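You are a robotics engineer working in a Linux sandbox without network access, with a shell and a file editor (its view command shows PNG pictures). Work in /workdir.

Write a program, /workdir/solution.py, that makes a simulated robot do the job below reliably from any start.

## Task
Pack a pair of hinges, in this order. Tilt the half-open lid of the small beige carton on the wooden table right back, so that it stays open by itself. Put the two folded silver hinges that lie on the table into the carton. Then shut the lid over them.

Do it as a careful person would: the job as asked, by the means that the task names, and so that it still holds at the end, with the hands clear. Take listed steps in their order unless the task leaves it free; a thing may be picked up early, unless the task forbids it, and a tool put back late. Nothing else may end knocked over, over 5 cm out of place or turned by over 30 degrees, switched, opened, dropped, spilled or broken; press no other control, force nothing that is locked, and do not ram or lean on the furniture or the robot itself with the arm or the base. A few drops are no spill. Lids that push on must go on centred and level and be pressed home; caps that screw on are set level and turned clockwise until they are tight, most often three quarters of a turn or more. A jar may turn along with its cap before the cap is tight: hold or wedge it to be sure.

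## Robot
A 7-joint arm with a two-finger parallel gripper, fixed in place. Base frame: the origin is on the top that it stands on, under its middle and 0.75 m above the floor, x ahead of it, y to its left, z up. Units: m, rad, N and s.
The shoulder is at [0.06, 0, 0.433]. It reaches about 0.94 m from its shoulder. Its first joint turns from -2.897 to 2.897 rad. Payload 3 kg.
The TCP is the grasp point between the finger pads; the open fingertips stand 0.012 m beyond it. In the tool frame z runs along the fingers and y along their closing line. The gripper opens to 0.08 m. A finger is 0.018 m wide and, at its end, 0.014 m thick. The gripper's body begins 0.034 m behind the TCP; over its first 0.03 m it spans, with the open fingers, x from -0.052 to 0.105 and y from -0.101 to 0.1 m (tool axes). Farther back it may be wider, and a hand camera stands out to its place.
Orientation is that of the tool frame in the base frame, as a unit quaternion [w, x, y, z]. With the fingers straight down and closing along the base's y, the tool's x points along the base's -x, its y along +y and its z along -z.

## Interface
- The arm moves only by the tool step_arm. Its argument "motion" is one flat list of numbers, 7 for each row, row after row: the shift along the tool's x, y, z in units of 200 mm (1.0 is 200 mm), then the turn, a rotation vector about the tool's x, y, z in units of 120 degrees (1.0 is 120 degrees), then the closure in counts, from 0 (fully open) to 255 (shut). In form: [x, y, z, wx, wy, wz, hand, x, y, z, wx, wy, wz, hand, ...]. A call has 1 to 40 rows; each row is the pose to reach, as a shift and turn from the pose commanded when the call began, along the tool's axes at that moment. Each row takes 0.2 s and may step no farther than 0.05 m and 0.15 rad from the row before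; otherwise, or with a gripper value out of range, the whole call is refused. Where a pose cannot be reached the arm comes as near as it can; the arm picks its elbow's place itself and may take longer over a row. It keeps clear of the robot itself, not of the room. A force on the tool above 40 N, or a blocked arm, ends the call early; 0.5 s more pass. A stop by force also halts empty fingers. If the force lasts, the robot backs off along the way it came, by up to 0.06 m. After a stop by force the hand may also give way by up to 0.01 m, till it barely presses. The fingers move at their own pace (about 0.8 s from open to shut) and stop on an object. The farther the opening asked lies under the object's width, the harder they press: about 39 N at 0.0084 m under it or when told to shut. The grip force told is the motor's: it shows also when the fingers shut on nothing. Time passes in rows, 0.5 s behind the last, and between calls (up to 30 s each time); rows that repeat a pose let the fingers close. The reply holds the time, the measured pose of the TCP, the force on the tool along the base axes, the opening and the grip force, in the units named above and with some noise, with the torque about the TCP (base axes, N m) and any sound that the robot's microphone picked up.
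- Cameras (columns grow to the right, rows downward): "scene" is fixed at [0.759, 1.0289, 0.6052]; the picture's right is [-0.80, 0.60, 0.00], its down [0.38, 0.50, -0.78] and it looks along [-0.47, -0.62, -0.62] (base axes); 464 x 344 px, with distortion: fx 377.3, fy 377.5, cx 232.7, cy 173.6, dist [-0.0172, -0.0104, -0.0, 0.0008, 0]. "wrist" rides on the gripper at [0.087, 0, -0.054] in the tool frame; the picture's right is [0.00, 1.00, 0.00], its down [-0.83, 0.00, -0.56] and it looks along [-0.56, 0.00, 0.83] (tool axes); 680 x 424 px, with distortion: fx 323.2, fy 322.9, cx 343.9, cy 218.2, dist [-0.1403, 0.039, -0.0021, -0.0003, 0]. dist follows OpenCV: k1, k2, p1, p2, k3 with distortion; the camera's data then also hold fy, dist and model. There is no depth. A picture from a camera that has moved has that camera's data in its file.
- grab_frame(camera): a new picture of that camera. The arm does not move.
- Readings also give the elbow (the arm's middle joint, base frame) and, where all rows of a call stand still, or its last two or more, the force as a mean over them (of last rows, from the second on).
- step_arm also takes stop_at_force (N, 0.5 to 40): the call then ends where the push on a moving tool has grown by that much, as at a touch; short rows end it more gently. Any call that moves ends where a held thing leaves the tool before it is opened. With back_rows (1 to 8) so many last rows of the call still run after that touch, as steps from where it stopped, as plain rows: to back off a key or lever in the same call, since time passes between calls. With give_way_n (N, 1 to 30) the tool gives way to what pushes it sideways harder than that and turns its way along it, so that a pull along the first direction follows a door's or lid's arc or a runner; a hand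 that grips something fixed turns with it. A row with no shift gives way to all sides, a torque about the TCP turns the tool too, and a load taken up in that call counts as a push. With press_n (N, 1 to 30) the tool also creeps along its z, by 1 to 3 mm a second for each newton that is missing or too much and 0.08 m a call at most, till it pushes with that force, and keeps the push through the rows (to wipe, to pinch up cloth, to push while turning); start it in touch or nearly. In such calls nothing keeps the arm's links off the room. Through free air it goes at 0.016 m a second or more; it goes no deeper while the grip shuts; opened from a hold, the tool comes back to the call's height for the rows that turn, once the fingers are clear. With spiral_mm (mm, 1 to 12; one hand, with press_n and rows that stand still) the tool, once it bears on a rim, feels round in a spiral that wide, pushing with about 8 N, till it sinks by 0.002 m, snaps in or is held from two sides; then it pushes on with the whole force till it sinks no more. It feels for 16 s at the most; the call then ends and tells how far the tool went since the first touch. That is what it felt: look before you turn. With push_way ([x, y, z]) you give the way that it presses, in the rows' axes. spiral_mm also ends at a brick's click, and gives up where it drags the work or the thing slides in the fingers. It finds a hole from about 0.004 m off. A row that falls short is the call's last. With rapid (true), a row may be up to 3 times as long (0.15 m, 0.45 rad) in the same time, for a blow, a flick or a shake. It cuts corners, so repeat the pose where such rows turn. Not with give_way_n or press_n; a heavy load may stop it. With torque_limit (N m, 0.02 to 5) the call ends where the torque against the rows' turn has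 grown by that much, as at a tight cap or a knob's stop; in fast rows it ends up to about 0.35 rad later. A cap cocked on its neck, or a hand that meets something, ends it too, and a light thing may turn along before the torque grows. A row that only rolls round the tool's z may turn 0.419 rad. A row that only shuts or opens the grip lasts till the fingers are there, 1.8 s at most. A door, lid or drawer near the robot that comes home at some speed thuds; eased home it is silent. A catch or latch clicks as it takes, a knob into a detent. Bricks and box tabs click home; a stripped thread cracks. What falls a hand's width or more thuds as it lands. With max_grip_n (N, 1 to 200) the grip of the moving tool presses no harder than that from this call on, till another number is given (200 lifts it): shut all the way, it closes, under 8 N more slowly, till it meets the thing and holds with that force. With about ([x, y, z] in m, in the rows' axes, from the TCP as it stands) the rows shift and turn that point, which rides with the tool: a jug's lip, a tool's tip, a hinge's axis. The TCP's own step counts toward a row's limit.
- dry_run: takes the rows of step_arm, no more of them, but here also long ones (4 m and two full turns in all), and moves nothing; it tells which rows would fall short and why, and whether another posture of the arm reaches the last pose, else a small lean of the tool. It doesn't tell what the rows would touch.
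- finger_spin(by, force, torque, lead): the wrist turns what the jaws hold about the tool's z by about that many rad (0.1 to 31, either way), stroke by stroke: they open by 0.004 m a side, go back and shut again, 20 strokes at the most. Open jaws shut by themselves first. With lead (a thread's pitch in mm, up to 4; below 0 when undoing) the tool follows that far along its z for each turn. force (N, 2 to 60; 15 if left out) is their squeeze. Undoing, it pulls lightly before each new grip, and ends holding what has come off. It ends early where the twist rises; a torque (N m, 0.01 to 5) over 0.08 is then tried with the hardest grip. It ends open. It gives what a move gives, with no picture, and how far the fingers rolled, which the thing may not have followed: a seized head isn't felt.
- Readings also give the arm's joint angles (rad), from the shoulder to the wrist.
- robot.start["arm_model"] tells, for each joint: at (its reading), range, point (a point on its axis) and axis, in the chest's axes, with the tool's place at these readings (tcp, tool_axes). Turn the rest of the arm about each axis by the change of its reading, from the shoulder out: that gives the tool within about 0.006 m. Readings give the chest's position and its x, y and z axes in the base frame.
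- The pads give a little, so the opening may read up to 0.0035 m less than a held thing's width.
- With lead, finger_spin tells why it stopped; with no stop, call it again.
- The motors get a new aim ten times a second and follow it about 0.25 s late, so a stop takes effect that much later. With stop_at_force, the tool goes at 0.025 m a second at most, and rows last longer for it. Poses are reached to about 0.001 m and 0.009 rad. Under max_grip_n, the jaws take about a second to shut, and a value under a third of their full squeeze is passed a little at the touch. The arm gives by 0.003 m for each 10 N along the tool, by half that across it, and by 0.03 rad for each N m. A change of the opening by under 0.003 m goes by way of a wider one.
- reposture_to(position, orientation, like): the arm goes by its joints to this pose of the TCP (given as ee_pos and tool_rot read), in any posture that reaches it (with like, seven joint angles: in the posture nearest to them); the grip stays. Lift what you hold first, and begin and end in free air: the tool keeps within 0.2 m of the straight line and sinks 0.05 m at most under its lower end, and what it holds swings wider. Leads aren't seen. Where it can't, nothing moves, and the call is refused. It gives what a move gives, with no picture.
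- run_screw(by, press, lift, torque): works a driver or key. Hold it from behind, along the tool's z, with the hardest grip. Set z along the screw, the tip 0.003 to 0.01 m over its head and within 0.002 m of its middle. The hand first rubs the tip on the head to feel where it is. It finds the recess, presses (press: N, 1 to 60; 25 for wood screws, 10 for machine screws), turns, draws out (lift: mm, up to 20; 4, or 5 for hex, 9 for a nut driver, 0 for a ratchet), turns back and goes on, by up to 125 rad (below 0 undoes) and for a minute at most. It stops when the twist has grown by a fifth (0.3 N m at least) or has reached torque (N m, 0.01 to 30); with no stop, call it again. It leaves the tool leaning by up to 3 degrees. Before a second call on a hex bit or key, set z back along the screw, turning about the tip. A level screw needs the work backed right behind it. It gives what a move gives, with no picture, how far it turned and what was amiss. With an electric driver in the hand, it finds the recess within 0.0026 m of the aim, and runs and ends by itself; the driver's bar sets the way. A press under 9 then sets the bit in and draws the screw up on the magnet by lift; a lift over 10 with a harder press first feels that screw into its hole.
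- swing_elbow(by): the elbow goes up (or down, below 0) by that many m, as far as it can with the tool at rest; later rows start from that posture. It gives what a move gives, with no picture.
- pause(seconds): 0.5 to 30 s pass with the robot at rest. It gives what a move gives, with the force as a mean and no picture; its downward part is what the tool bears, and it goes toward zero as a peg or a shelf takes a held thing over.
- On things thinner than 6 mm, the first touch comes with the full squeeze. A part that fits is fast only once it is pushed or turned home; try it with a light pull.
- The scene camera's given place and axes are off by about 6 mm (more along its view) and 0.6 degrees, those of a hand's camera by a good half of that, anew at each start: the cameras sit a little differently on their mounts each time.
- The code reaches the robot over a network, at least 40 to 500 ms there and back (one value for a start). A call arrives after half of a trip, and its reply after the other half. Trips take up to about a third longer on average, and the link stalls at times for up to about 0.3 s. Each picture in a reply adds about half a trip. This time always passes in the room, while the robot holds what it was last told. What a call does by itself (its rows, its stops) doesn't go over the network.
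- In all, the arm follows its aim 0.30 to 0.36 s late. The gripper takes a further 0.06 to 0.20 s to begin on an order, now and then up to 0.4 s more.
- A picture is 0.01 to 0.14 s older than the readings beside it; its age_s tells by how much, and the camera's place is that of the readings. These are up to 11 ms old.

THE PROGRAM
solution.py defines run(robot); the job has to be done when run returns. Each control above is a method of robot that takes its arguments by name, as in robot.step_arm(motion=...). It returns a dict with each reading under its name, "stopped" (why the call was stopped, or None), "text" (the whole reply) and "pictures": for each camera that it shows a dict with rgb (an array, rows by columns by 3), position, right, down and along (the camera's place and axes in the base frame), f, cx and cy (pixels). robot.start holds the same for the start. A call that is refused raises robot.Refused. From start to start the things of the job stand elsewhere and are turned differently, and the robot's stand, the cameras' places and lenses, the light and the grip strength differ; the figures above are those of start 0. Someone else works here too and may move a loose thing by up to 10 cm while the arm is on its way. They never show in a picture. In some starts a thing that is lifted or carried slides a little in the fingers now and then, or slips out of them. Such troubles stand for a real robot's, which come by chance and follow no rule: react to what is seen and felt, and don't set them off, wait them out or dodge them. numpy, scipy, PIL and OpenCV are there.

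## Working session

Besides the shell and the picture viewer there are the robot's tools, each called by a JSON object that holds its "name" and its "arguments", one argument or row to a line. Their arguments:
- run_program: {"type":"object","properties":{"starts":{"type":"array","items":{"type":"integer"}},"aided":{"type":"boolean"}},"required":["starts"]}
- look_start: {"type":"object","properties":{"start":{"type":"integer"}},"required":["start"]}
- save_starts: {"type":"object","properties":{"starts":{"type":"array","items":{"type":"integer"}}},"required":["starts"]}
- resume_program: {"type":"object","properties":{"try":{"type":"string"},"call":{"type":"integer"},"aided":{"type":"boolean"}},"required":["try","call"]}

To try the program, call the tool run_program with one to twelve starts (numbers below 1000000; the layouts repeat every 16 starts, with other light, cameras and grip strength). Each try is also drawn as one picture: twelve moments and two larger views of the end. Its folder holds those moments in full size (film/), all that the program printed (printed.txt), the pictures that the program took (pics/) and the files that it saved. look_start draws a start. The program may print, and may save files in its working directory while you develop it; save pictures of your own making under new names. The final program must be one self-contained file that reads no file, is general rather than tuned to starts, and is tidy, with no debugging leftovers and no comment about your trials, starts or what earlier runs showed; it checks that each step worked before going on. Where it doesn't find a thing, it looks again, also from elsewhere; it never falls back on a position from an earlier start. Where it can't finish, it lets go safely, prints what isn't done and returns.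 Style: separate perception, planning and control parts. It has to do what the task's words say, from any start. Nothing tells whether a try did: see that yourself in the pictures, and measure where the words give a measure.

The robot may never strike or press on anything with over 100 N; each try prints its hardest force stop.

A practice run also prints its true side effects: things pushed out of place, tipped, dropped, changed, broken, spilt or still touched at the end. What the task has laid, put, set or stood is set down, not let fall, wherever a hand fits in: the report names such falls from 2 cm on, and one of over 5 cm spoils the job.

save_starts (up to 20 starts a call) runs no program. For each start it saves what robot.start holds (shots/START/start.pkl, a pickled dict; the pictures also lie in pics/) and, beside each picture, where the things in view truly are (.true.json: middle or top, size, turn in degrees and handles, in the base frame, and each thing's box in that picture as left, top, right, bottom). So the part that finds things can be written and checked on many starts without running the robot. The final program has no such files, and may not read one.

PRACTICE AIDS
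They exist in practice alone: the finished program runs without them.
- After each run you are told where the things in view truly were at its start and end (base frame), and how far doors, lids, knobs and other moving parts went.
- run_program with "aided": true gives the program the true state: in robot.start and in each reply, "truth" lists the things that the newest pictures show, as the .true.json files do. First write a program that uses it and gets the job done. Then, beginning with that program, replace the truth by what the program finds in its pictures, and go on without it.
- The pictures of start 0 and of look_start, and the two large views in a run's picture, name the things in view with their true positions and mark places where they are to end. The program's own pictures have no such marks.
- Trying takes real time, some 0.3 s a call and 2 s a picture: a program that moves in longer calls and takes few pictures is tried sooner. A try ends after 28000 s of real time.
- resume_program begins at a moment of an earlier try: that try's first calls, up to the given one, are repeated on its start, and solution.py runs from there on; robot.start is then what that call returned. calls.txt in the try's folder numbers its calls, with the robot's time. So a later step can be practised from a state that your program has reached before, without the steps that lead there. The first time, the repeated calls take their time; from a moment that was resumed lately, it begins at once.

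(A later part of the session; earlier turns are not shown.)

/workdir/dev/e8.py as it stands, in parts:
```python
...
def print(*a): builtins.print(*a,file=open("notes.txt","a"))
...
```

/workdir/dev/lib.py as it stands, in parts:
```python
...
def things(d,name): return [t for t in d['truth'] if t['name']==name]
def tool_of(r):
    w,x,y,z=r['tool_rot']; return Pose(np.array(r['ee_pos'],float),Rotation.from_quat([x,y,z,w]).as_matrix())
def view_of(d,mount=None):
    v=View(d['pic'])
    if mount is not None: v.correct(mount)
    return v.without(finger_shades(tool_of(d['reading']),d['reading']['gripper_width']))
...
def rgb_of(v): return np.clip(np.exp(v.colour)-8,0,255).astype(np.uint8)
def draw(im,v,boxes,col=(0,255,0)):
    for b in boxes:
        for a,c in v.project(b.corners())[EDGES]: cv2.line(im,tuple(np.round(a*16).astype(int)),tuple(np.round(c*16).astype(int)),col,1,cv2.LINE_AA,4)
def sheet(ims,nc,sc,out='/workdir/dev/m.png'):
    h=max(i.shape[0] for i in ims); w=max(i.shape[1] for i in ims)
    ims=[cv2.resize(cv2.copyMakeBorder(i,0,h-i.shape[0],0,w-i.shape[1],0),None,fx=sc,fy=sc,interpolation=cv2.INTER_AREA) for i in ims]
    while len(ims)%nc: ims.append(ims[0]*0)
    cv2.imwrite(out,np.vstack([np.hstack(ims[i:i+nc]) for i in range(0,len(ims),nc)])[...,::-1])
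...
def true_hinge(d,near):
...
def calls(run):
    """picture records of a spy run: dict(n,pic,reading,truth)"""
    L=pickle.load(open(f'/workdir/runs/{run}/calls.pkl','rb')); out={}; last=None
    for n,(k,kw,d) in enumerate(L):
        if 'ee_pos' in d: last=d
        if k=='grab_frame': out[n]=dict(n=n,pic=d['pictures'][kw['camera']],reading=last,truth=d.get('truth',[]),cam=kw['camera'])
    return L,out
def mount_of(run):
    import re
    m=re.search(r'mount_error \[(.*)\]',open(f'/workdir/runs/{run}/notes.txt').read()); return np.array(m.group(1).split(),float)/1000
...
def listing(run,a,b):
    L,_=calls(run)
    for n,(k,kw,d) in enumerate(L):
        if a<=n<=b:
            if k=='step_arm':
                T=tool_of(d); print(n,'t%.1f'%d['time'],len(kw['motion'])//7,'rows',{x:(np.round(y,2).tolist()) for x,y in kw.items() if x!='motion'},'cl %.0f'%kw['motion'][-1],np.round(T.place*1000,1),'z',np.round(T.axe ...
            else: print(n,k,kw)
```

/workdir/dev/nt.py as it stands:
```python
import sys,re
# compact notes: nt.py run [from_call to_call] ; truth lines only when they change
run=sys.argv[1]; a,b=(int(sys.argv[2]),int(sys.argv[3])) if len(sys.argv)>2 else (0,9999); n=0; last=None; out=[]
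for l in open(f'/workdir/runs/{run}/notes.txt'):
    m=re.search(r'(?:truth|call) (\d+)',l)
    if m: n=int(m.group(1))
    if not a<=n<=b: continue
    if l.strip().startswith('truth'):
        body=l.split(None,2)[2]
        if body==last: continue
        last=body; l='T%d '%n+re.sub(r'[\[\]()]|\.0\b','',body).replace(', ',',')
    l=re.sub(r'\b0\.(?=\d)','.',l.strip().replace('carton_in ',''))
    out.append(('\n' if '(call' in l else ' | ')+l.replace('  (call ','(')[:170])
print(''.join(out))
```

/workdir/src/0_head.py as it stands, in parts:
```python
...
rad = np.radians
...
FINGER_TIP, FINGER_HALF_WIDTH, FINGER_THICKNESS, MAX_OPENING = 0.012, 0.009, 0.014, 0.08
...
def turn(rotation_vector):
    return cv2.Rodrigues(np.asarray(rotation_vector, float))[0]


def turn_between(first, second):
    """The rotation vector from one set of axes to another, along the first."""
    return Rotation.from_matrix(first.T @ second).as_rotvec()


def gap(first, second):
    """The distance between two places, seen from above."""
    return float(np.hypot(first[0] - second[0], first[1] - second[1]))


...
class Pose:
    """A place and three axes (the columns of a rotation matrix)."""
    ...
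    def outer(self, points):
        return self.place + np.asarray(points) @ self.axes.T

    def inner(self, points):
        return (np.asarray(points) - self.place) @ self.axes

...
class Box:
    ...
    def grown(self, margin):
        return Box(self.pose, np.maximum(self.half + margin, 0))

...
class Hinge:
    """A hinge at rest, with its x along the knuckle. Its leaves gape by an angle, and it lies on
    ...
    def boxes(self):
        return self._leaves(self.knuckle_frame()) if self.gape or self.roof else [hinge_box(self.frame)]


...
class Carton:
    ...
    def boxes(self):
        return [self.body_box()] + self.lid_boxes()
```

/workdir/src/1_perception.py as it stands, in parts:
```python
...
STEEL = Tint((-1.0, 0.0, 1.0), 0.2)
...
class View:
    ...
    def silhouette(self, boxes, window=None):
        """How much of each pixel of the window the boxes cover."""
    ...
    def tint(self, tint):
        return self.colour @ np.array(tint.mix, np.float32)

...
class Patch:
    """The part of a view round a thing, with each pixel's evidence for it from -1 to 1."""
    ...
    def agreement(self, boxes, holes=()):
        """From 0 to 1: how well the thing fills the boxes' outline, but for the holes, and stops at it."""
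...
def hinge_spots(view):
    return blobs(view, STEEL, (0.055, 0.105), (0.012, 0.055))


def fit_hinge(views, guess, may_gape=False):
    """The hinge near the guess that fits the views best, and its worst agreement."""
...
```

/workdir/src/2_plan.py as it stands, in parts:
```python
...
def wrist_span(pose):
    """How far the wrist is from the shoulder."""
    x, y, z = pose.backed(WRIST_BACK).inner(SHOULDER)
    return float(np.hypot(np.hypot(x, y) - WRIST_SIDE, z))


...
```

```bash
cd /workdir; cat > /tmp/a.py <<'E'
exec(open('/workdir/dev/lib.py').read())
run='019_start11'
L,P=calls(run); m=mount_of(run)
ims=[]
for n in (95,103):
    v=view_of(P[n],m); im=rgb_of(v)
    sp=hinge_spots(v); print(n,np.round(sp,3))
    for s in sp:
        print('  ',fit_hinge([v],Hinge(*s)), fit_hinge([v],Hinge(*s),True))
    h=true_hinge(P[n],(0.334,0.394)); print(h, Patch(v,STEEL,h.boxes(),0.022).agreement(h.boxes()))
    ims.append(im); t=v.tint(STEEL); t=np.clip((t-np.median(t))/0.4*255+60,0,255).astype(np.uint8); t=cv2.cvtColor(t,cv2.COLOR_GRAY2RGB); draw(t,v,h.boxes()); ims.append(t)
sheet(ims,2,0.9)
am=L[0][2]['arm_model']
for k in am: print(k,am[k])
E
python /tmp/a.py
```

```text
95 [[0.43 0.36 0.79]
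 [0.34 0.4  0.08]]
   (Hinge(x=np.float64(0.422143392239495), y=np.float64(0.3624583024577206), yaw=np.float64(0.7650624025872576), gape=0.0, roof=False), np.float64(0.9572612298299171)) (Hinge(x=np.float64(0.422143392239495), y=np.float64(0.3624583024577206), yaw=np.float64(0.7650624025872576), gape=0.0, roof=False), np.float64(0.9572612298299171))
   (Hinge(x=np.float64(0.3340290518312576), y=np.float64(0.3921109445877624), yaw=np.float64(0.0776745287923234), gape=0.0, roof=False), np.float64(0.5308693826123477)) (Hinge(x=np.float64(0.3347491412111608), y=np.float64(0.3957361170981391), yaw=np.float64(0.09782460902803496), gape=np.float64(0.2995540521074445), roof=True), np.float64(0.8675360329444063))
Hinge(x=np.float64(0.334), y=np.float64(0.389), yaw=0.08975817418995052, gape=np.float64(1.2479104151759457), roof=np.True_) 0.4490693739424704
103 [[0.42 0.37 0.79]
 [0.33 0.39 0.11]]
   (Hinge(x=np.float64(0.418597572132515), y=np.float64(0.3656980947238753), yaw=np.float64(0.7783574811245648), gape=0.0, roof=False), np.float64(0.7538013587835651)) (Hinge(x=np.float64(0.4207452324555724), y=np.float64(0.36052525419015896), yaw=np.float64(0.7711227066067122), gape=np.float64(0.23240796791779494), roof=True), np.float64(0.8832199546485261))
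   (Hinge(x=np.float64(0.33153349884567573), y=np.float64(0.3902307892216776), yaw=np.float64(0.09745108084504733), gape=0.0, roof=False), np.float64(0.8998493975903614)) (Hinge(x=np.float64(0.3321199898104371), y=np.float64(0.3893226735813885), yaw=np.float64(3.2457302309661693), gape=np.float64(0.9552607349697215), roof=False), np.float64(0.8975277678251523))
Hinge(x=np.float64(0.334), y=np.float64(0.389), yaw=0.08975817418995052, gape=np.float64(1.2479104151759457), roof=np.True_) 0.8395792241946088
at [0.65048, -0.03107, 0.0199, 2.39669, 0.00087, 0.77597, 0.66951]
range [[-2.86234, 2.86234], [-1.72788, 1.72788], [-2.86234, 2.86234], [0.10472, 3.03687], [-2.86234, 2.86234], [-0.57596, 3.12414], [-3.64774, 2.07694]]
point [[0.06, 0.0, 0.0], [0.06, 0.0, 0.0], [0.0522, -0.0059, 0.3159], [0.1168, 0.0453, 0.3184], [0.3738, 0.2489, 0.1021], [0.3738, 0.2489, 0.1021], [0.4428, 0.3035, -0.0049]]
axis [[0.0, 0.0, 1.0], [-0.6056, 0.7958, 0.0], [-0.0246, -0.0188, 0.9995], [-0.6213, 0.7836, -0.0006], [0.5491, 0.4348, -0.7138], [-0.6208, 0.784, 0.0], [0.0, 0.0, -1.0]]
slides [False, False, False, False, False, False, False]
tcp [0.4428, 0.3035, -0.1049]
tool_axes [[-1.0, -0.0002, 0.0], [-0.0002, 1.0, 0.0], [0.0, 0.0, -1.0]]
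```

View /workdir/dev/m.png

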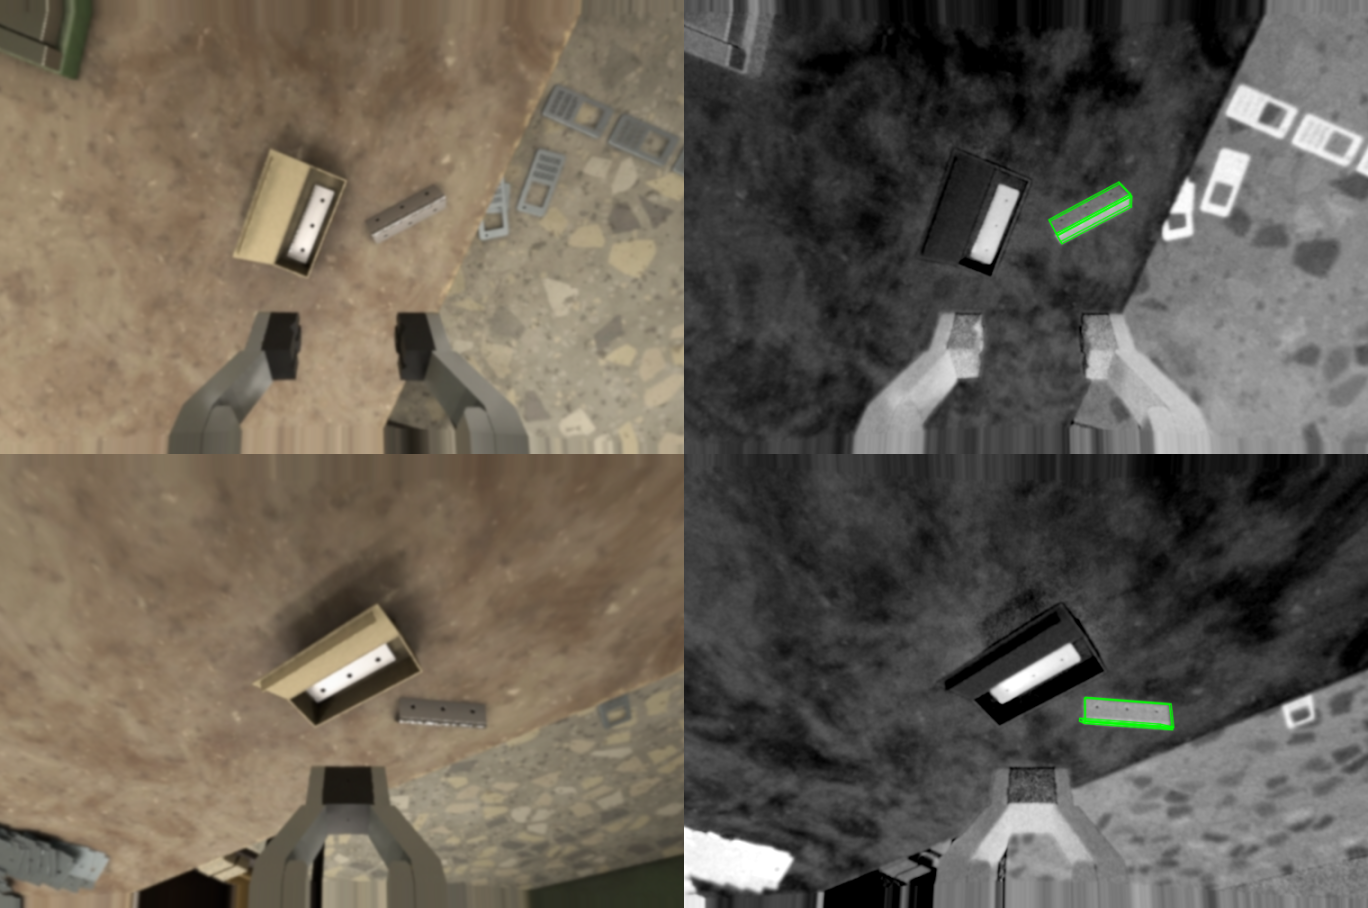

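```bash
cd /workdir; cat > /tmp/a.py <<'E'
exec(open('/workdir/dev/lib.py').read())
import os
recs=[]
for f in sorted(glob.glob('runs/*/calls.pkl')):
    run=f.split('/')[1]
    try: L,P=calls(run)
    except Exception as e: print(run,e); continue
    try: m=mount_of(run)
    except: m=None
    for n,d in P.items():
        if d['cam']!='wrist': continue
        for l in things(d,'hinge leaf'):
            if l['now']<170 and l['centre'][2]<0.025:
                h=true_hinge(d,l['centre'])
                if h is None: continue
                v=view_of(d,m); s=v.silhouette(h.boxes())>0.9
                if (s&v.seen).sum()<100: continue
                p=Patch(v,STEEL,h.boxes(),0.022); t=v.tint(STEEL)-p.table
                near=(v.silhouette([b.grown(0.02) for b in h.boxes()])>0.5)&(v.silhouette([b.grown(0.005) for b in h.boxes()])==0)&v.seen
                print(run,n,'gape %.0f roof %d'%(np.degrees(h.gape),h.roof),'in',np.percentile(t[s&v.seen],[10,25,50,75]),'near',np.percentile(t[near],[50,90,98]))
                recs.append((run,n,d,m,h))
pickle.dump([(r,n,d,m,astuple(h)) for r,n,d,m,h in recs],open('dev/gaping.pkl','wb'))
E
python /tmp/a.py; ls runs | wc -l; ls dev
```

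```text
018_start9 82 gape 42 roof 1 in [0.17 0.18 0.19 0.21] near [0.   0.03 0.05]
018_start9 84 gape 42 roof 1 in [0.13 0.17 0.19 0.2 ] near [-0.    0.04  0.05]
018_start9 86 gape 42 roof 1 in [0.08 0.2  0.21 0.23] near [-0.01  0.07  0.25]
018_start9 103 gape 42 roof 1 in [0.13 0.17 0.18 0.2 ] near [-0.    0.04  0.05]
018_start9 105 gape 42 roof 1 in [0.11 0.19 0.21 0.23] near [-0.01  0.06  0.24]
018_start9 116 gape 42 roof 1 in [0.05 0.16 0.19 0.2 ] near [0.   0.02 0.04]
018_start9 140 gape 42 roof 1 in [-0.02  0.07  0.14  0.17] near [-0.01  0.03  0.07]
018_start9 142 gape 42 roof 1 in [-0.03  0.13  0.2   0.21] near [0.01 0.04 0.16]
018_start9 144 gape 42 roof 1 in [-0.1  -0.09 -0.01  0.1 ] near [-0.    0.04  0.06]
018_start9 150 gape 47 roof 1 in [-0.17 -0.07  0.03  0.1 ] near [0.01 0.07 0.14]
018_start9 152 gape 47 roof 1 in [-0.    0.01  0.07  0.12] near [0.01 0.05 0.12]
019_start11 95 gape 72 roof 1 in [0.05 0.08 0.09 0.18] near [0.01 0.02 0.03]
019_start11 97 gape 72 roof 1 in [0.06 0.08 0.09 0.13] near [0.   0.03 0.06]
019_start11 103 gape 72 roof 1 in [0.09 0.13 0.14 0.15] near [0.   0.04 0.13]
019_start11 105 gape 72 roof 1 in [0.06 0.07 0.09 0.17] near [0.01 0.03 0.04]
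019_start11 107 gape 72 roof 1 in [0.11 0.15 0.18 0.18] near [-0.02  0.06  0.23]
019_start11 114 gape 72 roof 1 in [0.08 0.13 0.14 0.15] near [0.   0.1  0.12]
019_start11 116 gape 72 roof 1 in [0.05 0.07 0.09 0.17] near [0.01 0.03 0.04]
019_start14 74 gape 22 roof 0 in [0.17 0.22 0.23 0.23] near [-0.    0.02  0.03]
019_start14 76 gape 22 roof 0 in [0.11 0.2  0.21 0.23] near [0.   0.03 0.03]
019_start14 78 gape 22 roof 0 in [0.15 0.26 0.27 0.3 ] near [0.   0.03 0.04]
019_start14 80 gape 22 roof 0 in [0.15 0.22 0.23 0.24] near [-0.    0.03  0.04]
019_start15 79 gape 32 roof 0 in [0.15 0.18 0.19 0.2 ] near [0.   0.02 0.03]
019_start15 81 gape 32 roof 0 in [0.12 0.22 0.23 0.23] near [0.   0.03 0.04]
019_start15 83 gape 32 roof 0 in [0.08 0.16 0.19 0.23] near [0.01 0.03 0.13]
019_start15 85 gape 32 roof 0 in [0.08 0.17 0.19 0.2 ] near [0.   0.03 0.06]
44
build.sh
cam.py
e1.py
e10.py
e2.py
e3.py
e4.py
e5.py
e6.py
e7.py
e8.py
ed.py
edit1.py
gaping.pkl
lib.py
lib0.py
m.png
m_scene0.png
m_scene1.png
m_wrist0.png
m_wrist1.png
mont.py
mounts.pkl
nt.py
show.py
spy.py
summ.py
t1.py
t10.py
t11.py
t12.py
t13.py
t14.py
t15.py
t2.py
t20.py
t21.py
t22.py
t23.py
t3.py
t4.py
t5.py
t6.py
t7.py
t8.py
t9.py
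```

```bash
cd /workdir; python dev/nt.py 019_start15 30 400 | cut -c1-900; echo =====; python dev/nt.py 019_start13 | cut -c1-600
```

```text
 | T31 .551,-.047,0 118.1 .809,.026,.003,71,0,.272,-.017,.003,166,0 | C(.5508,-.0470,.7,lid 118.5)
press_lid(31, t=77) | T35 .55,-.043,1 150 .809,.026,.003,71,0,.272,-.017,.003,166,0 | C(.5498,-.0423,1.1,lid 151.7)
sight_hinge(37, t=93) | None
pick(39, t=97) | ! call 46 stopped in row 4: the force on the tool changed by as much as was aske [-.3, -.1, .4] | touch_down .000319
lay_in(49, t=111) | T52 .55,-.043,1 150 .809,.026,.003,71,0,.543,-.041,.087,1,33 | follow [P(.0267,.0010,.0164 p11) .839] | C(.5496,-.0420,.8,lid 150.0) | touch_down .000285 | T57 .55,-.043,1 150 .809,.026,.003,71,0,.541,-.043,.026,1,34 | follow [P(.0275,.0008,.0163 p8) .465] | C(.5490,-.0421,.3,lid 150.0)
release(57, t=127) | T61 .55,-.043,1 150 .809,.026,.003,71,0,.545,-.043,.004,1,0 | C(.5497,-.0421,.8,lid 150.0) | steel_on [.0014 0]
sight_hinge(61, t=135) | C(.5513,-.0425,.5,lid 150.0)
pick(63, t=140) | touch_down .00102 | T74 .55,-.043,1 150 .808,.027,.003,71,2,.545,-.043,.004,1,0 172.6
lay_in(74, t=159) | ! call 75 stopped in row 4: the held thing left the tool; the commanded pose is  [-1.0, -.6, -.7]
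let_go(75, t=161)
sight_hinge(76, t=163) | T79 .55,-.043,1 150 .81,.025,.003,64,0,.545,-.043,.004,1,0 148 | C(.5514,-.0426,.5,lid 150.0) | inspect H(.8101,.0252,63.4 gape 37 roof 0)
fold(85, t=183) | touch_down .000385 | touch_down .0002
sight_hinge(90, t=198) | T92 .55,-.043,1 150 .81,.025,.003,64,0,.545,-.043,.004,1,0 | C(.5513,-.0425,.5,lid 150.0) | inspect H(.8113,.0257,63.7)
pick(98, t=214) | touch_down .0005 | T108 .55,-.043,1 150 .811,.023,.003,64,0,.545,-.043,.004,1,0
lay_in(108, t=229) | T111 .55,-.043,1 150 .547,-.042,.085,1,29,.545,-.043,.004,1,0 | follow [P(.0307,.0008,.0095 p0) .777] | C(.5494,-.0421,.8,lid 150.0) | ! call 112 step_arm [-.243, .726, .129, 2.48, -.005, -.569, -.162] ['out of reach, approached as far as the arm can: row 2 (row 2: joint 6 at its end (1 is at the shoulde | ! call 115 step_arm [-.209, .744, .089, 2.468, -.044, -.574, -.115] ['out of reach, approached as far as the arm can: row 2 (row 2: joint 6 at its end (1 is at the should | touch_down .0322 | T118 .55,-.043,1 150 .545,-.043,.09,0,30,.545,-.043,.004,1,0 | follow [P(.0303,.0007,.0098 p1) .773] | C(.5497,-.0421,.8,lid 150.0) | ! call 121 step_arm [-.204, .745, .072, 2.466, -.079, -.571, -.084] ['out of reach, approached as far as the arm can: row 3 (row 3: joint 6 at its end (1 is at the should | touch_down .0309 | T124 .55,-.043,1 150 .545,-.043,.09,0,29,.545,-.043,.
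let_go(143, t=291) | ! call 146 stopped in row 13: the force on the tool changed by as much as was ask [-.7, -.1, .5] | touch_down .0015
find_hinges(148, t=304) | T150 .55,-.043,1 150 .81,.022,.003,64,0,.545,-.043,.004,1,0 | C(.5491,-.0433,1.7,lid 150.0) | hinges_on_table [H(.8110,.0237,63.9) H(.5448,-.0399,1.0)]
sight_hinge(152, t=312) | C(.5513,-.0427,.9,lid 150.0) | inspect H(.8110,.0226,63.8)
pick(160, t=329) | touch_down .0004 | T170 .55,-.043,1 150 .811,.021,.003,63,0,.545,-.043,.004,1,0
lay_in(170, t=344) | T173 .55,-.043,1 150 .545,-.041,.089,1,29,.545,-.043,.004,1,0 | follow [P(.0293,.0004,.0100 p1) .768] | C(.5493,-.0420,.8,lid 150.0) | ! call 177 step_arm [-.283, .735, .192, 2.48, .082, -.569, -.246] ['out of reach, approached as far as the arm can: row 1 (row 1: joint 6 at its end (1 is at the shoulder | touch_down .0364 | T180 .55,-.043,1 150 .544,-.043,.09,0,29,.545,-.043,.004,1,0 | follow [P(.0293,.0007,.0098 p1) .753] | C(.5494,-.0419,.9,lid 150.0) | ! call 184 step_arm [-.182, .775, .061, 2.447, -.066, -.571, -.08] ['out of reach, approached as far as the arm can: row 6 (row 6: joint 6 at its end (1 is at the shoulde | touch_down .0206 | T187 .55,-.043,1 150 .544,-.042,.089,0,29,.545,-.043,.004,1,0 | follow [P(.0290,.0009,.0098 p1) .762] | C(.5496,-.0420,.9,lid 150.0) | ! call 188 step_arm [-.243, .709, .129, 2.499, -.002, -.576, -.154] ['out of reach, approac
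let_go(188, t=378) | touch_down .0011
find_hinges(194, t=392) | T196 .55,-.043,1 150 .809,.022,.003,64,0,.545,-.043,.004,1,0 | C(.5490,-.0435,2.0,lid 150.0) | hinges_on_table [H(.8098,.0233,64.0)]
sight_hinge(198, t=400) | C(.5510,-.0426,.4,lid 150.0) | inspect H(.8101,.0225,63.6)
pick(206, t=417) | touch_down .0006 | T215 .55,-.043,1 150 .809,.022,.003,63,0,.545,-.043,.004,1,0
lay_in(215, t=431) | T218 .55,-.043,1 150 .545,-.045,.087,1,30,.545,-.043,.004,1,0 | follow [P(.0275,.0006,.0095 p1) .777] | C(.5497,-.0423,.7,lid 150.0) | ! call 219 step_arm [-.274, .686, .166, 2.513, .03, -.572, -.208] ['out of reach, approached as far as the arm can: row 1 (row 1: joint 6 at its end (1 is at the shoulder
let_go(219, t=442) | ! call 223 stopped in row 13: the force on the tool changed by as much as was ask [-.4, -.3, 1.1] | touch_down .001
find_hinges(225, t=457) | T227 .55,-.043,1 150 .81,.023,.003,64,0,.545,-.043,.004,1,0 | C(.5492,-.0433,1.4,lid 150.0) | hinges_on_table [H(.8109,.0245,64.0) H(.5453,-.0400,.1)]
sight_hinge(229, t=465) | C(.5514,-.0424,1.1,lid 150.0) | inspect H(.8108,.0231,63.8)
pick(237, t=482) | touch_down .0006 | T247 .55,-.043,1 150 .809,.023,.003,64,0,.545,-.043,.004,1,0
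lay_in(247, t=497) | T250 .55,-.043,1 150 .547,-.044,.089,1,30,.545,-.043,.004,1,0 | follow [P(.0290,.0004,.0098 p1) .767] | C(.5494,-.0421,.8,lid 150.0) | ! call 254 step_arm [-.312, .742, .211, 2.48, .07, -.574, -.257] ['out of reach, approached as far as the arm can: row 1 (row 1: joint 6 at its end (1 is at the shoulder) | touch_down .0364 | T257 .55,-.043,1 150 .545,-.041,.089,0,29,.545,-.043,.004,1,0 | follow [P(.0284,.0004,.0096 p1) .768] | C(.5496,-.0422,.9,lid 150.0) | ! call 258 step_arm [-.279, .721, .173, 2.489, .038, -.576, -.213] ['out of reach, approached as far as the arm can: row 3 (row 3: joint 6 at its end (1 is at the shoulde
let_go(258, t=519) | touch_down .0008
find_hinges(263, t=532) | T265 .55,-.043,1 150 .812,.023,.003,64,0,.545,-.043,.004,1,0 | C(.5491,-.0433,1.3,lid 150.0) | hinges_on_table [H(.8123,.0245,64.2) H(.5454,-.0399,.3)]
sight_hinge(267, t=540) | C(.5511,-.0426,.8,lid 150.0) | inspect H(.8126,.0237,64.3)
pick(275, t=557) | touch_down .0015 | T285 .55,-.043,1 150 .812,.023,.003,64,1,.545,-.043,.004,1,0
lay_in(285, t=572) | T288 .55,-.043,1 150 .547,-.043,.088,3,28,.545,-.043,.004,1,0 173.9 | follow [P(.0285,.0005,.0118 p1) .783] | C(.5494,-.0421,.9,lid 150.0) | touch_down -2.05e-06 | T292 .55,-.043,1 150 .545,-.042,.027,3,28,.545,-.043,.004,1,0 173.3 | follow [P(.0285,.0004,.0120 p-0) .502] | C(.5493,-.0421,.4,lid 150.0)
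release(292, t=587) | T296 .55,-.043,1 150 .547,-.043,.009,178,0,.545,-.043,.004,1,0 | C(.5495,-.0421,.9,lid 150.0) | steel_on [.00155 0]
shut_lid(296, t=595) | C(.5497,-.0424,1.1,lid 151.5) | C(.5499,-.0425,1.0,lid 150.0) | ! call 306 stopped in row 3: the force on the tool changed by as much as was aske [.2, .2, .2] | touch_down .00265
shut_lid(306, t=623) | T308 .55,-.041,1 -0 .547,-.042,.009,178,0,.545,-.041,.004,2,0 | C(.5502,-.0404,1.2,lid .0)
let_go(310, t=631)
=====

find_carton(0, t=0) | T3 .424,.354,45 65 .602,.493,.003,88,0,.375,.407,.003,19,0 | carton_on_table C(.4268,.3509,45.5,lid 58.9) | hinges_on_table [H(.3795,.4040,19.6) H(.6014,.4906,86.1)] | mount_error [ .7  1.5 -6.6 -4.9 -.3 -4.4  2.3] | C(.4235,.3532,45.3,lid 64.3)
swing_lid(15, t=46) | C(.4233,.3530,45.1,lid 65.1) | T27 .422,.356,45 105.6 .602,.493,.003,88,0,.375,.407,.003,19,0 | C(.4216,.3555,45.9,lid 106.1)
swing_lid(29, t=76) | C(.4215,.3557,45.8,lid 106.1) | T42 .422,.358,46 117 .602,.493,.003,88,0,.375,.407,.003,19,0 | C(.4211,.3575,46.2,lid 117.4)
press_lid(44, t=104) | T48 .42,.36,46 150 .602,.493,.003,88,0,.375,.407,.003,19,0 | C(.4195,.3589,46.0,lid 151.8)
sight_hinge(50, t=119) | C(.4193,.3584,45.7,lid 150.0)
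pick(52, t=122) | touch_down .000719 | T61 .42,.36,46 150 .602,.493,.003,88,0,.376,.406,.003,19,0
lay_in(61, t=137) | T64 .42,.36,46 150 .602,.493,.003,88,0,.422,.365,.086,45,32 | follow [P(.0271,.0003,.0182 p12) .911] | C(.4197,.3597,46.0,lid 150.0) | touch_down -.00127 | T68 .42,.36,46 150 .602,.493,.003,88,0,.426,.365,.024,45,30 | follow [P(.0283,.0003,.0165 p10) .581] | C(.4201,.3592,46.6,lid 150.0)
release(68, t=151) | T72 .42,.36,46 150 .602,.493,.003,88,0,.423,.362,.004,46,0 | C(.4197,.3591,45.9,lid 150.0) | steel_on [.00144 0]
sight_hinge(72, t=157) | C(.4211,.3587,45.4,lid 150.0)
pick(74, t=163) | touch_down .0007 | T83 .42,.36,46 150 .601,.493,.003,89,0,.423,.362,.004,46,0
lay_in(83, t=175) | T86 .42,.36,46 150 .421,.354,.089,45,30,.423,.362,.004,46,0 | follow [P(.0310,.0009,.0075 p-3) .618] | C(.4197,.3588,45.8,lid 150.0) | touch_down .000402 | T91 .42,.36,46 150 .419,.357,.028,45,32,.422,.362,.003,46,0 | follow [P(.0294,.0009,.0096 p1) .394] | C(.4191,.3586,45.7,lid 150.0)
release(91, t=190) | T95 .42,.36,46 150 .421,.359,.009,45,0,.422,.362,.004,46,0 | C(.4193,.3586,45.9,lid 150.0) | steel_on [.00154 0]
shut_lid(95, t=198) | C(.4196,.3587,46.1,lid 151.2) | C(.4194,.3581,46.2,lid 150.0) | ! call 106 stopped in row 3: the force on the tool changed by as much as was aske [.1, .5, 1.2] | touch_down .00225
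shut_lid(106, t=225) | T108 .419,.361,46 -0 .42,.36,.009,45,0,.421,.363,.004,46,0 | C(.4186,.3607,46.3,lid .0)
let_go(110, t=232)
```

```bash
cd /workdir; cat > /tmp/a.py <<'E'
exec(open('/workdir/dev/lib.py').read())
import re
for f in sorted(glob.glob('runs/*/calls.pkl')):
    run=f.split('/')[1]
    L,P=calls(run)
    # picks: first call with closure 255 after closure ~200 with width ~0.02
    for n,(k,kw,d) in enumerate(L):
        if k=='step_arm' and n+1 in P and 0.017<d['gripper_width']<0.025 and kw['motion'][-1]>250 and kw.get('max_grip_n')==200 and d['ee_pos'][2]<0.03:
            T=tool_of(d); tip=min(T.outer([[x,0,FINGER_TIP] for x in (-.009,.009)])[:,2])
            h=min(things(P[n+1],'butt hinge'),key=lambda t:gap(t['centre'],T.place)); l=min(things(P[n+1],'hinge leaf'),key=lambda t:gap(t['centre'],T.place))
            out=''
            for j in range(n+1,min(n+14,len(L))):
                s=L[j][2].get('stopped') or ''
                if 'left the tool' in s: out='SLIP at +%d %s t+%.1f z %.3f'%(j-n,s[:17],L[j][2]['time']-d['time'],L[j][2]['ee_pos'][2]); break
            print(run,n,'tip %.1f'%(tip*1000),'lean %.0f roll %.1f'%(np.degrees(np.arcsin(T.axes[2,0])),np.degrees(np.arcsin(T.axes[2,1]))),'w',d['gripper_width'],d['gripper_force'],'tilt',h['tilt'],'leaf',l['now'],'inner',np.round(T.inner(h['centre'])*1000,1),'span %.3f'%wrist_span(T),out)
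E
python /tmp/a.py
```

```text
013_start2 49 tip 0.4 lean 10 roll 0.1 w 0.0203 39.3 tilt 0 leaf 180.0 inner [27.3 -0.2 15.9] span 0.642 
013_start2 70 tip 0.8 lean 10 roll -0.1 w 0.0203 39.4 tilt 1 leaf 178.9 inner [27.2  0.2 16.1] span 0.358 
014_start1 42 tip 1.1 lean 10 roll 0.4 w 0.0205 26.8 tilt 2 leaf 177.2 inner [28.4  0.3 16.8] span 0.670 
014_start1 64 tip 0.3 lean 10 roll 0.0 w 0.0208 27.2 tilt 0 leaf 179.9 inner [28.5 -0.7 16. ] span 0.316 
014_start10 44 tip 0.6 lean 10 roll 0.4 w 0.0203 44.3 tilt 0 leaf 178.0 inner [27.1  0.6 16. ] span 0.415 
014_start10 64 tip 0.4 lean 10 roll 0.0 w 0.0201 44.3 tilt 1 leaf 179.7 inner [28.9 -0.3 16.1] span 0.345 
014_start6 42 tip 0.8 lean 15 roll -0.2 w 0.0204 24.9 tilt 1 leaf 173.5 inner [26.1  0.3 19.4] span 0.694 
014_start6 65 tip 0.4 lean 10 roll -0.1 w 0.0209 25.1 tilt 0 leaf 180.0 inner [28.8 -0.2 16.1] span 0.357 
018_start12 41 tip 0.8 lean 10 roll -0.3 w 0.0205 34.6 tilt 0 leaf 180.0 inner [28.4  0.1 16.4] span 0.289 
018_start12 78 tip 0.3 lean 10 roll 0.1 w 0.0208 35.3 tilt 0 leaf 179.5 inner [26.6  0.3 15.5] span 0.643 
018_start5 45 tip 0.8 lean 10 roll 0.3 w 0.0202 36.0 tilt 1 leaf 175.5 inner [28.   0.3 16.4] span 0.595 
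018_start5 77 tip 1.4 lean 25 roll 0.4 w 0.0203 35.7 tilt 1 leaf 178.7 inner [26.1 -0.1 26.5] span 0.612 
018_start6 48 tip 0.4 lean 15 roll 0.0 w 0.0206 25.0 tilt 0 leaf 179.6 inner [25.6 -0.  18.5] span 0.696 
018_start6 76 tip 0.3 lean 10 roll 0.1 w 0.0205 25.0 tilt 0 leaf 179.9 inner [27.6  0.1 15.6] span 0.366 
018_start9 43 tip 0.4 lean 10 roll 0.0 w 0.0206 35.2 tilt 0 leaf 179.9 inner [27.  -0.1 15.8] span 0.337 
018_start9 75 tip 0.3 lean 25 roll -0.5 w 0.0206 35.1 tilt 0 leaf 179.9 inner [25.5 -0.4 25.1] span 0.714 SLIP at +3 stopped in row 14 t+5.8 z 0.108
019_start0 44 tip 0.6 lean 10 roll -0.3 w 0.0204 37.3 tilt 0 leaf 179.5 inner [26.8 -0.1 15.8] span 0.479 
019_start0 68 tip 0.7 lean 20 roll -0.0 w 0.0205 38.2 tilt 0 leaf 179.7 inner [25.3  0.5 22. ] span 0.695 
019_start11 46 tip 3.4 lean 10 roll -0.2 w 0.0204 41.6 tilt 4 leaf 176.9 inner [26.1  0.4 18.8] span 0.651 SLIP at +2 stopped in row 4: t+1.6 z 0.028
019_start11 67 tip 0.3 lean 10 roll 0.1 w 0.0206 42.6 tilt 0 leaf 180.0 inner [26.7  0.4 15.8] span 0.655 
019_start11 89 tip 0.5 lean 10 roll -0.0 w 0.0204 42.1 tilt 1 leaf 179.6 inner [29.2  0.6 16.3] span 0.532 SLIP at +3 stopped in row 9: t+4.6 z 0.098
019_start13 60 tip 0.8 lean 10 roll 0.1 w 0.0205 41.1 tilt 0 leaf 179.1 inner [27.9 -0.1 16.2] span 0.437 
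019_start13 82 tip 0.7 lean -0 roll 0.3 w 0.0202 40.5 tilt 0 leaf 180.0 inner [28.4 -0.3  9.6] span 0.697 
019_start14 47 tip 0.4 lean 9 roll -0.1 w 0.0206 20.3 tilt 0 leaf 180.0 inner [26.6  0.4 15.3] span 0.328 
019_start14 69 tip 1.6 lean 10 roll -0.2 w 0.0204 20.3 tilt 1 leaf 178.7 inner [28.  -0.8 17.2] span 0.641 SLIP at +2 stopped in row 4: t+1.9 z 0.026
019_start14 103 tip 0.3 lean 10 roll -0.2 w 0.0207 20.2 tilt 0 leaf 179.3 inner [29.  -0.2 16. ] span 0.645 
019_start15 48 tip 0.4 lean 10 roll 0.2 w 0.0207 31.5 tilt 0 leaf 180.0 inner [27.2  0.6 15.9] span 0.277 
019_start15 73 tip 1.8 lean 10 roll 0.3 w 0.0202 31.4 tilt 2 leaf 172.6 inner [26.3 -0.1 17.1] span 0.675 SLIP at +2 stopped in row 4: t+2.0 z 0.029
019_start15 107 tip 0.4 lean -0 roll -0.1 w 0.021 30.8 tilt 0 leaf 180.0 inner [30.4 -0.4  9.3] span 0.710 
019_start15 169 tip 0.3 lean 0 roll -0.2 w 0.0206 31.2 tilt 0 leaf 179.9 inner [29.4 -0.   9.6] span 0.710 
019_start15 214 tip 0.7 lean -0 roll -0.1 w 0.0205 31.6 tilt 0 leaf 179.9 inner [27.7  0.8  9.6] span 0.708 
019_start15 246 tip 0.6 lean 0 roll -0.1 w 0.0206 31.1 tilt 0 leaf 180.0 inner [28.7  0.3  9.6] span 0.708 
019_start15 284 tip 1.9 lean -0 roll -0.1 w 0.0202 31.2 tilt 1 leaf 178.4 inner [28.5  0.3 10.9] span 0.710 
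019_start3 46 tip 0.5 lean 10 roll 0.1 w 0.0205 43.4 tilt 1 leaf 179.0 inner [28.1  0.3 16.1] span 0.449 
019_start3 69 tip 0.5 lean 10 roll -0.0 w 0.0207 42.2 tilt 0 leaf 180.0 inner [24.9 -0.1 15.5] span 0.641 
019_start4 45 tip 0.4 lean 20 roll 0.0 w 0.0205 38.1 tilt 0 leaf 179.8 inner [28.3  0.  22.5] span 0.596 
019_start4 67 tip 0.7 lean 10 roll -0.0 w 0.0207 37.8 tilt 0 leaf 180.0 inner [28.6  0.4 16.3] span 0.279 
019_start7 43 tip 0.3 lean 10 roll 0.1 w 0.0206 28.8 tilt 0 leaf 180.0 inner [28.4  0.  15.8] span 0.483 
019_start7 67 tip 0.5 lean 15 roll -0.0 w 0.0206 28.2 tilt 1 leaf 179.6 inner [27.7  0.3 19.1] span 0.336 
```

```bash
cd /workdir; cat > /tmp/a.py <<'E'
exec(open('/workdir/dev/lib.py').read())
for r,n in (('019_start11',46),('019_start14',69),('019_start15',73),('019_start15',284),('019_start15',48),('019_start7',43)):
    print(r); listing(r,n-5,n+2)
E
python /tmp/a.py | cut -c1-170
```

```text
019_start11
41 t99.0 3 rows {} cl 140 [635.8 453.5  39.4] z [ 0.12  0.13 -0.98] F [0.0, 0.3, 1.0] w 0.0364 0.1 
42 t100.4 3 rows {} cl 140 [636.3 452.   20.9] z [ 0.13  0.11 -0.99] F [-0.6, -0.4, 0.3] w 0.0364 0.0 
43 t101.5 2 rows {} cl 140 [635.5 452.5  21.7] z [ 0.13  0.12 -0.98] F [0.3, 0.0, -0.1] w 0.0364 0.0 
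44 t103.1 4 rows {'stop_at_force': 6} cl 140 [635.7 452.9  15.4] z [ 0.12  0.13 -0.98] F [0.0, -0.5, -1.0] w 0.0364 0.0 
45 t104.7 2 rows {'max_grip_n': 200} cl 201 [635.5 453.2  16.3] z [ 0.13  0.12 -0.98] F [-0.1, -0.4, 1.3] w 0.0207 17.2 
46 t106.4 4 rows {'max_grip_n': 200} cl 255 [635.5 453.4  16.8] z [ 0.13  0.13 -0.98] F [-0.2, -0.4, 2.4] w 0.0204 41.6 
47 grab_frame {'camera': 'wrist'}
48 t108.0 4 rows {} cl 255 [635.3 454.3  28.2] z [ 0.13  0.13 -0.98] F [0.1, -1.3, -0.8] w 0.0003 34.4 stopped in row 4: the held thing left th
019_start14
64 grab_frame {'camera': 'wrist'}
65 t158.7 3 rows {} cl 140 [467.5 531.8  38. ] z [ 0.02 -0.17 -0.98] F [0.5, -1.1, 0.3] w 0.0363 0.0 
66 t160.1 3 rows {} cl 140 [469.1 531.7  21.8] z [ 0.02 -0.17 -0.98] F [-0.3, 0.0, 0.6] w 0.0363 0.0 
67 t161.7 4 rows {'stop_at_force': 6} cl 140 [468.4 531.   14.5] z [ 0.03 -0.17 -0.98] F [0.6, 0.2, -0.3] w 0.0363 0.0 
68 t163.4 2 rows {'max_grip_n': 200} cl 201 [468.4 531.1  14.8] z [ 0.03 -0.17 -0.98] F [0.0, -0.6, 0.5] w 0.0205 11.6 
69 t165.0 4 rows {'max_grip_n': 200} cl 255 [468.4 531.1  15. ] z [ 0.03 -0.17 -0.98] F [-0.2, 0.4, 0.3] w 0.0204 20.3 
70 grab_frame {'camera': 'wrist'}
71 t166.9 4 rows {} cl 255 [469.1 530.5  26.3] z [ 0.03 -0.17 -0.98] F [0.5, 0.0, -0.1] w 0.0002 17.2 stopped in row 4: the held thing left th
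019_start15
68 t151.3 3 rows {} cl 140 [798.7  -1.4  20.7] z [ 0.06  0.16 -0.99] F [-1.1, -0.5, 0.2] w 0.0357 0.2 
69 t152.5 2 rows {} cl 140 [800.1  -1.2  20.7] z [ 0.05  0.17 -0.98] F [-0.4, 0.1, -0.6] w 0.0357 0.1 
70 t153.7 2 rows {} cl 140 [798.6  -1.4  22.1] z [ 0.05  0.17 -0.98] F [1.0, 0.0, 0.0] w 0.0357 0.0 
71 t155.4 4 rows {'stop_at_force': 6} cl 140 [798.6  -0.4  14.4] z [ 0.06  0.17 -0.98] F [-0.2, -0.3, 0.6] w 0.0357 0.0 
72 t157.2 2 rows {'max_grip_n': 200} cl 201 [798.7  -0.4  14.8] z [ 0.06  0.16 -0.98] F [-0.3, -0.1, 1.0] w 0.0203 18.3 
73 t158.9 4 rows {'max_grip_n': 200} cl 255 [798.5  -0.3  15.2] z [ 0.06  0.16 -0.98] F [0.0, 0.3, 1.0] w 0.0202 31.4 
74 grab_frame {'camera': 'wrist'}
75 t160.9 4 rows {} cl 255 [798.3  -1.5  29. ] z [ 0.06  0.17 -0.98] F [-1.0, -0.6, -0.7] w 0.0 22.2 stopped in row 4: the held thing left th
019_start15
279 t564.2 3 rows {} cl 140 [824.7  48.8  19.6] z [-0.  0. -1.] F [0.7, -0.9, 0.4] w 0.0359 0.1 
280 t565.4 2 rows {} cl 140 [824.8  48.9  19.8] z [-0.   -0.01 -1.  ] F [-0.6, -0.2, 0.0] w 0.0359 0.0 
281 t566.6 2 rows {} cl 140 [823.7  48.3  19.7] z [ 0.01  0.   -1.  ] F [-0.2, -0.1, 0.5] w 0.0359 0.1 
282 t568.3 4 rows {'stop_at_force': 6} cl 140 [824.5  48.5  13.5] z [-0.  0. -1.] F [-0.7, 0.4, 0.7] w 0.0359 0.0 
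283 t569.9 2 rows {'max_grip_n': 200} cl 201 [824.6  48.5  13.7] z [-0.  0. -1.] F [-0.5, -0.2, 1.1] w 0.0207 18.8 
284 t571.5 4 rows {'max_grip_n': 200} cl 255 [824.6  48.5  13.9] z [ 0.  0. -1.] F [-0.4, 0.1, 0.8] w 0.0202 31.2 
285 grab_frame {'camera': 'wrist'}
286 t573.6 4 rows {} cl 255 [823.4  47.3  33.2] z [ 0.  0. -1.] F [0.3, 0.7, -0.7] w 0.0202 31.2 
019_start15
43 t103.3 3 rows {} cl 140 [299.7 -22.   19.9] z [-0.17  0.04 -0.98] F [-0.6, 0.3, 0.6] w 0.0359 0.1 
44 t104.5 2 rows {} cl 140 [301.2 -25.1  21.4] z [-0.17  0.05 -0.98] F [0.7, -1.1, 0.1] w 0.0359 0.1 
45 t105.8 2 rows {} cl 140 [301.6 -23.2  21.7] z [-0.16  0.04 -0.99] F [0.5, -0.4, -0.5] w 0.0359 0.1 
46 t107.7 4 rows {'stop_at_force': 6} cl 140 [300.4 -24.6  13.7] z [-0.17  0.04 -0.98] F [-0.3, -0.1, 0.4] w 0.0359 0.0 stopped in row 4: the force on the tool 
47 t109.2 2 rows {'max_grip_n': 200} cl 201 [300.6 -24.6  13.8] z [-0.17  0.04 -0.98] F [0.9, 0.1, -0.4] w 0.0208 21.7 
48 t110.8 4 rows {'max_grip_n': 200} cl 255 [300.6 -24.6  13.8] z [-0.17  0.04 -0.98] F [-0.5, 0.2, 1.4] w 0.0207 31.5 
49 grab_frame {'camera': 'wrist'}
50 t112.7 3 rows {} cl 255 [301.4 -24.4  33.2] z [-0.17  0.04 -0.98] F [0.9, 0.0, 0.2] w 0.0207 31.0 
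019_start7
38 grab_frame {'camera': 'wrist'}
39 t95.3 3 rows {} cl 140 [347.8 418.5  38.5] z [ 0.09 -0.15 -0.98] F [0.4, 0.0, 1.5] w 0.0357 0.0 
40 t96.7 3 rows {} cl 140 [347.3 418.2  21.2] z [ 0.09 -0.15 -0.98] F [0.0, -0.6, -0.2] w 0.0357 0.1 
41 t98.3 4 rows {'stop_at_force': 6} cl 140 [347.6 418.1  13.6] z [ 0.09 -0.15 -0.99] F [-0.8, 0.7, 2.2] w 0.036 0.2 
42 t99.9 2 rows {'max_grip_n': 200} cl 201 [347.8 418.   13.7] z [ 0.09 -0.15 -0.99] F [-0.3, 0.0, 2.9] w 0.0208 14.7 
43 t101.8 4 rows {'max_grip_n': 200} cl 255 [347.9 418.1  13.7] z [ 0.09 -0.15 -0.99] F [-1.3, -0.4, 3.0] w 0.0206 28.8 
44 grab_frame {'camera': 'wrist'}
45 t103.8 4 rows {} cl 255 [347.8 417.5  32.8] z [ 0.09 -0.15 -0.99] F [0.3, 0.1, -0.9] w 0.0206 29.4 
```

```bash
cd /workdir; cat > /tmp/a.py <<'E'
exec(open('/workdir/dev/lib.py').read())
pairs=[];show=0
for f in sorted(glob.glob('runs/019*/calls.pkl')):
    run=f.split('/')[1]
    L,P=calls(run); cmd=tool_of(L[0][2]); ok=True; last=None
    for n,(k,kw,d) in enumerate(L):
        if k=='reposture_to': ok=False
        if k!='step_arm': continue
        r=np.array(kw['motion'][-7:]); new=Pose(cmd.outer(r[:3]*0.2),cmd.axes@turn(r[3:6]*rad(120)))
        dist=np.linalg.norm(new.place-cmd.place); cmd=new
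        if d['stopped'] or 'press_n' in kw or 'out of reach' in d['text']: 
            cmd=tool_of(d); last=None; continue
        e=(tool_of(d).place-cmd.place)*1000
        if last is not None: pairs.append((dist,*last,*e))
        if run=='019_start7' and n<45: print(n,'%.1f'%(dist*1000),e,np.degrees(turn_between(cmd.axes,tool_of(d).axes)))
        last=e
p=np.array(pairs)
for lo,hi in ((0,1e-6),(1e-6,0.003),(0.003,0.01),(0.01,0.03),(0.03,0.1),(0.1,1)):
    s=p[(p[:,0]>=lo)&(p[:,0]<hi)]; print(lo,hi,len(s),'rms e',np.sqrt((s[:,4:]**2).mean(0)),'rms de',np.sqrt(((s[:,4:]-s[:,1:4])**2).mean(0)))
E
python /tmp/a.py | cut -c1-170
```

```text
2 395.3 [0.09 0.23 0.  ] [ 0.07 -0.08  0.02]
4 242.3 [-1.57 -0.32  0.55] [-0.17  0.1  -0.12]
6 363.4 [-0.1  -0.48 -0.26] [ 0.15  0.01 -0.01]
8 54.8 [-0.35  0.83  0.33] [-0.16  0.03 -0.02]
10 15.8 [-0.47  0.29  0.16] [-0.14 -0.24  0.  ]
12 20.5 [-0.14 -0.08  0.22] [-0.01 -0.03  0.14]
14 35.9 [-0.23  0.5  -0.09] [-0.01 -0.1  -0.05]
16 60.8 [-0.53 -0.07  0.44] [-0.15  0.01  0.15]
18 16.2 [0.04 0.39 0.25] [-0.15 -0.07  0.07]
19 0.8 [-0.06  0.12  0.38] [-0.15 -0.14 -0.  ]
20 27.3 [-0.37 -0.17  0.03] [-0.15 -0.22 -0.08]
21 0.0 [-0.47 -0.07  0.33] [-0.15 -0.22 -0.08]
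23 0.0 [-0.2  0.1  0.2] [0.1  0.04 0.01]
24 44.4 [-1.61  0.06 -3.53] [-0.06  0.1   0.  ]
25 62.0 [-0.74  0.11 -3.41] [0.01 0.5  0.17]
27 36.1 [-0.7  -0.17 -3.24] [0.37 0.12 0.17]
29 69.4 [-0.88 -0.75 -3.4 ] [0.24 0.04 0.19]
30 28.2 [-1.06 -0.39 -3.17] [0.25 0.29 0.21]
31 82.3 [-1.    0.11 -3.17] [-0.09  0.21  0.01]
33 35.6 [-0.76  0.44 -3.05] [ 0.11 -0.03  0.21]
35 87.7 [-1.23  0.4  -3.  ] [-0.09  0.44 -0.  ]
37 128.5 [-1.13 -0.62 -3.11] [-0.02  0.41  0.18]
39 25.0 [-0.7 -0.4 -3. ] [0.01 0.37 0.16]
40 17.1 [-0.79 -0.42 -3.18] [0.05 0.33 0.14]
41 7.8 [-0.61 -0.48 -2.96] [0.04 0.2  0.12]
42 0.0 [-0.41 -0.58 -2.86] [0.04 0.2  0.12]
43 0.0 [-0.31 -0.48 -2.86] [-0.06  0.25  0.11]
0 1e-06 74 rms e [0.86 0.69 2.03] rms de [0.13 0.21 0.26]
1e-06 0.003 92 rms e [0.84 0.81 1.8 ] rms de [0.5  0.52 0.58]
0.003 0.01 27 rms e [0.98 0.8  2.26] rms de [0.61 0.64 0.79]
0.01 0.03 222 rms e [0.82 0.8  1.9 ] rms de [0.71 0.75 0.71]
0.03 0.1 281 rms e [0.88 0.75 2.06] rms de [0.82 0.82 1.03]
0.1 1 80 rms e [1.42 1.2  2.15] rms de [1.61 1.51 1.43]
```

```bash
cd /workdir; cat > /tmp/a.py <<'E'
exec(open('/workdir/dev/lib.py').read())
for f in sorted(glob.glob('runs/*/calls.pkl')):
    run=f.split('/')[1]
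    L,P=calls(run); seen={}
    for n,d in P.items():
        for name in set(t['name'] for t in d['truth']):
            for t in things(d,name):
                p=t.get('centre',t.get('top'))
                if p is None or name in('hinge leaf','carton lid'): continue
                old=seen.setdefault(name,[])
                if old and n>3 and min(gap(p,o) for o in old)>0.012 and (name!='butt hinge' or p[2]<0.0035): print(run,n,name,p,np.round(old[:3],3).tolist())
                old.append(p)
E
python /tmp/a.py | cut -c1-200 | grep -E "hinge" | head -40
```

```text
014_start12 27 hinge carton [0.532, -0.073, 0.077] [[0.55, -0.05, 0.001], [0.55, -0.05, 0.014], [0.55, -0.05, 0.001]]
014_start12 29 hinge carton [0.531, -0.038, 0.076] [[0.55, -0.05, 0.001], [0.55, -0.05, 0.014], [0.55, -0.05, 0.001]]
014_start12 31 hinge carton [0.548, -0.127, 0.384] [[0.55, -0.05, 0.001], [0.55, -0.05, 0.014], [0.55, -0.05, 0.001]]
014_start12 33 hinge carton [0.567, 0.068, 0.366] [[0.55, -0.05, 0.001], [0.55, -0.05, 0.014], [0.55, -0.05, 0.001]]
014_start12 36 hinge carton [0.373, -0.371, 0.384] [[0.55, -0.05, 0.001], [0.55, -0.05, 0.014], [0.55, -0.05, 0.001]]
014_start12 38 hinge carton [0.505, -0.219, 0.369] [[0.55, -0.05, 0.001], [0.55, -0.05, 0.014], [0.55, -0.05, 0.001]]
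014_start12 40 hinge carton [0.329, -0.061, 0.383] [[0.55, -0.05, 0.001], [0.55, -0.05, 0.014], [0.55, -0.05, 0.001]]
014_start12 42 hinge carton [0.314, 0.139, 0.368] [[0.55, -0.05, 0.001], [0.55, -0.05, 0.014], [0.55, -0.05, 0.001]]
014_start12 44 hinge carton [0.751, -0.203, 0.383] [[0.55, -0.05, 0.001], [0.55, -0.05, 0.014], [0.55, -0.05, 0.001]]
014_start12 46 hinge carton [0.786, -0.007, 0.368] [[0.55, -0.05, 0.001], [0.55, -0.05, 0.014], [0.55, -0.05, 0.001]]
014_start12 48 hinge carton [-0.032, -0.538, 0.38] [[0.55, -0.05, 0.001], [0.55, -0.05, 0.014], [0.55, -0.05, 0.001]]
014_start12 50 hinge carton [0.169, -0.54, 0.37] [[0.55, -0.05, 0.001], [0.55, -0.05, 0.014], [0.55, -0.05, 0.001]]
014_start12 52 hinge carton [-0.167, -0.38, 0.387] [[0.55, -0.05, 0.001], [0.55, -0.05, 0.014], [0.55, -0.05, 0.001]]
014_start12 54 hinge carton [0.019, -0.453, 0.365] [[0.55, -0.05, 0.001], [0.55, -0.05, 0.014], [0.55, -0.05, 0.001]]
014_start12 57 hinge carton [0.819, -0.304, 0.001] [[0.55, -0.05, 0.001], [0.55, -0.05, 0.014], [0.55, -0.05, 0.001]]
018_start5 70 butt hinge [0.51, 0.308, 0.003] [[0.476, 0.49, 0.003], [0.488, 0.308, 0.003], [0.476, 0.49, 0.003]]
018_start6 70 butt hinge [0.326, 0.278, 0.003] [[0.542, 0.662, 0.003], [0.336, 0.259, 0.003], [0.542, 0.662, 0.003]]
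018_start9 67 butt hinge [0.564, 0.62, 0.003] [[0.65, 0.57, 0.003], [0.224, 0.311, 0.003], [0.65, 0.57, 0.003]]
019_start11 52 butt hinge [0.668, 0.464, 0.003] [[0.657, 0.472, 0.003], [0.371, 0.418, 0.003], [0.657, 0.472, 0.003]]
```

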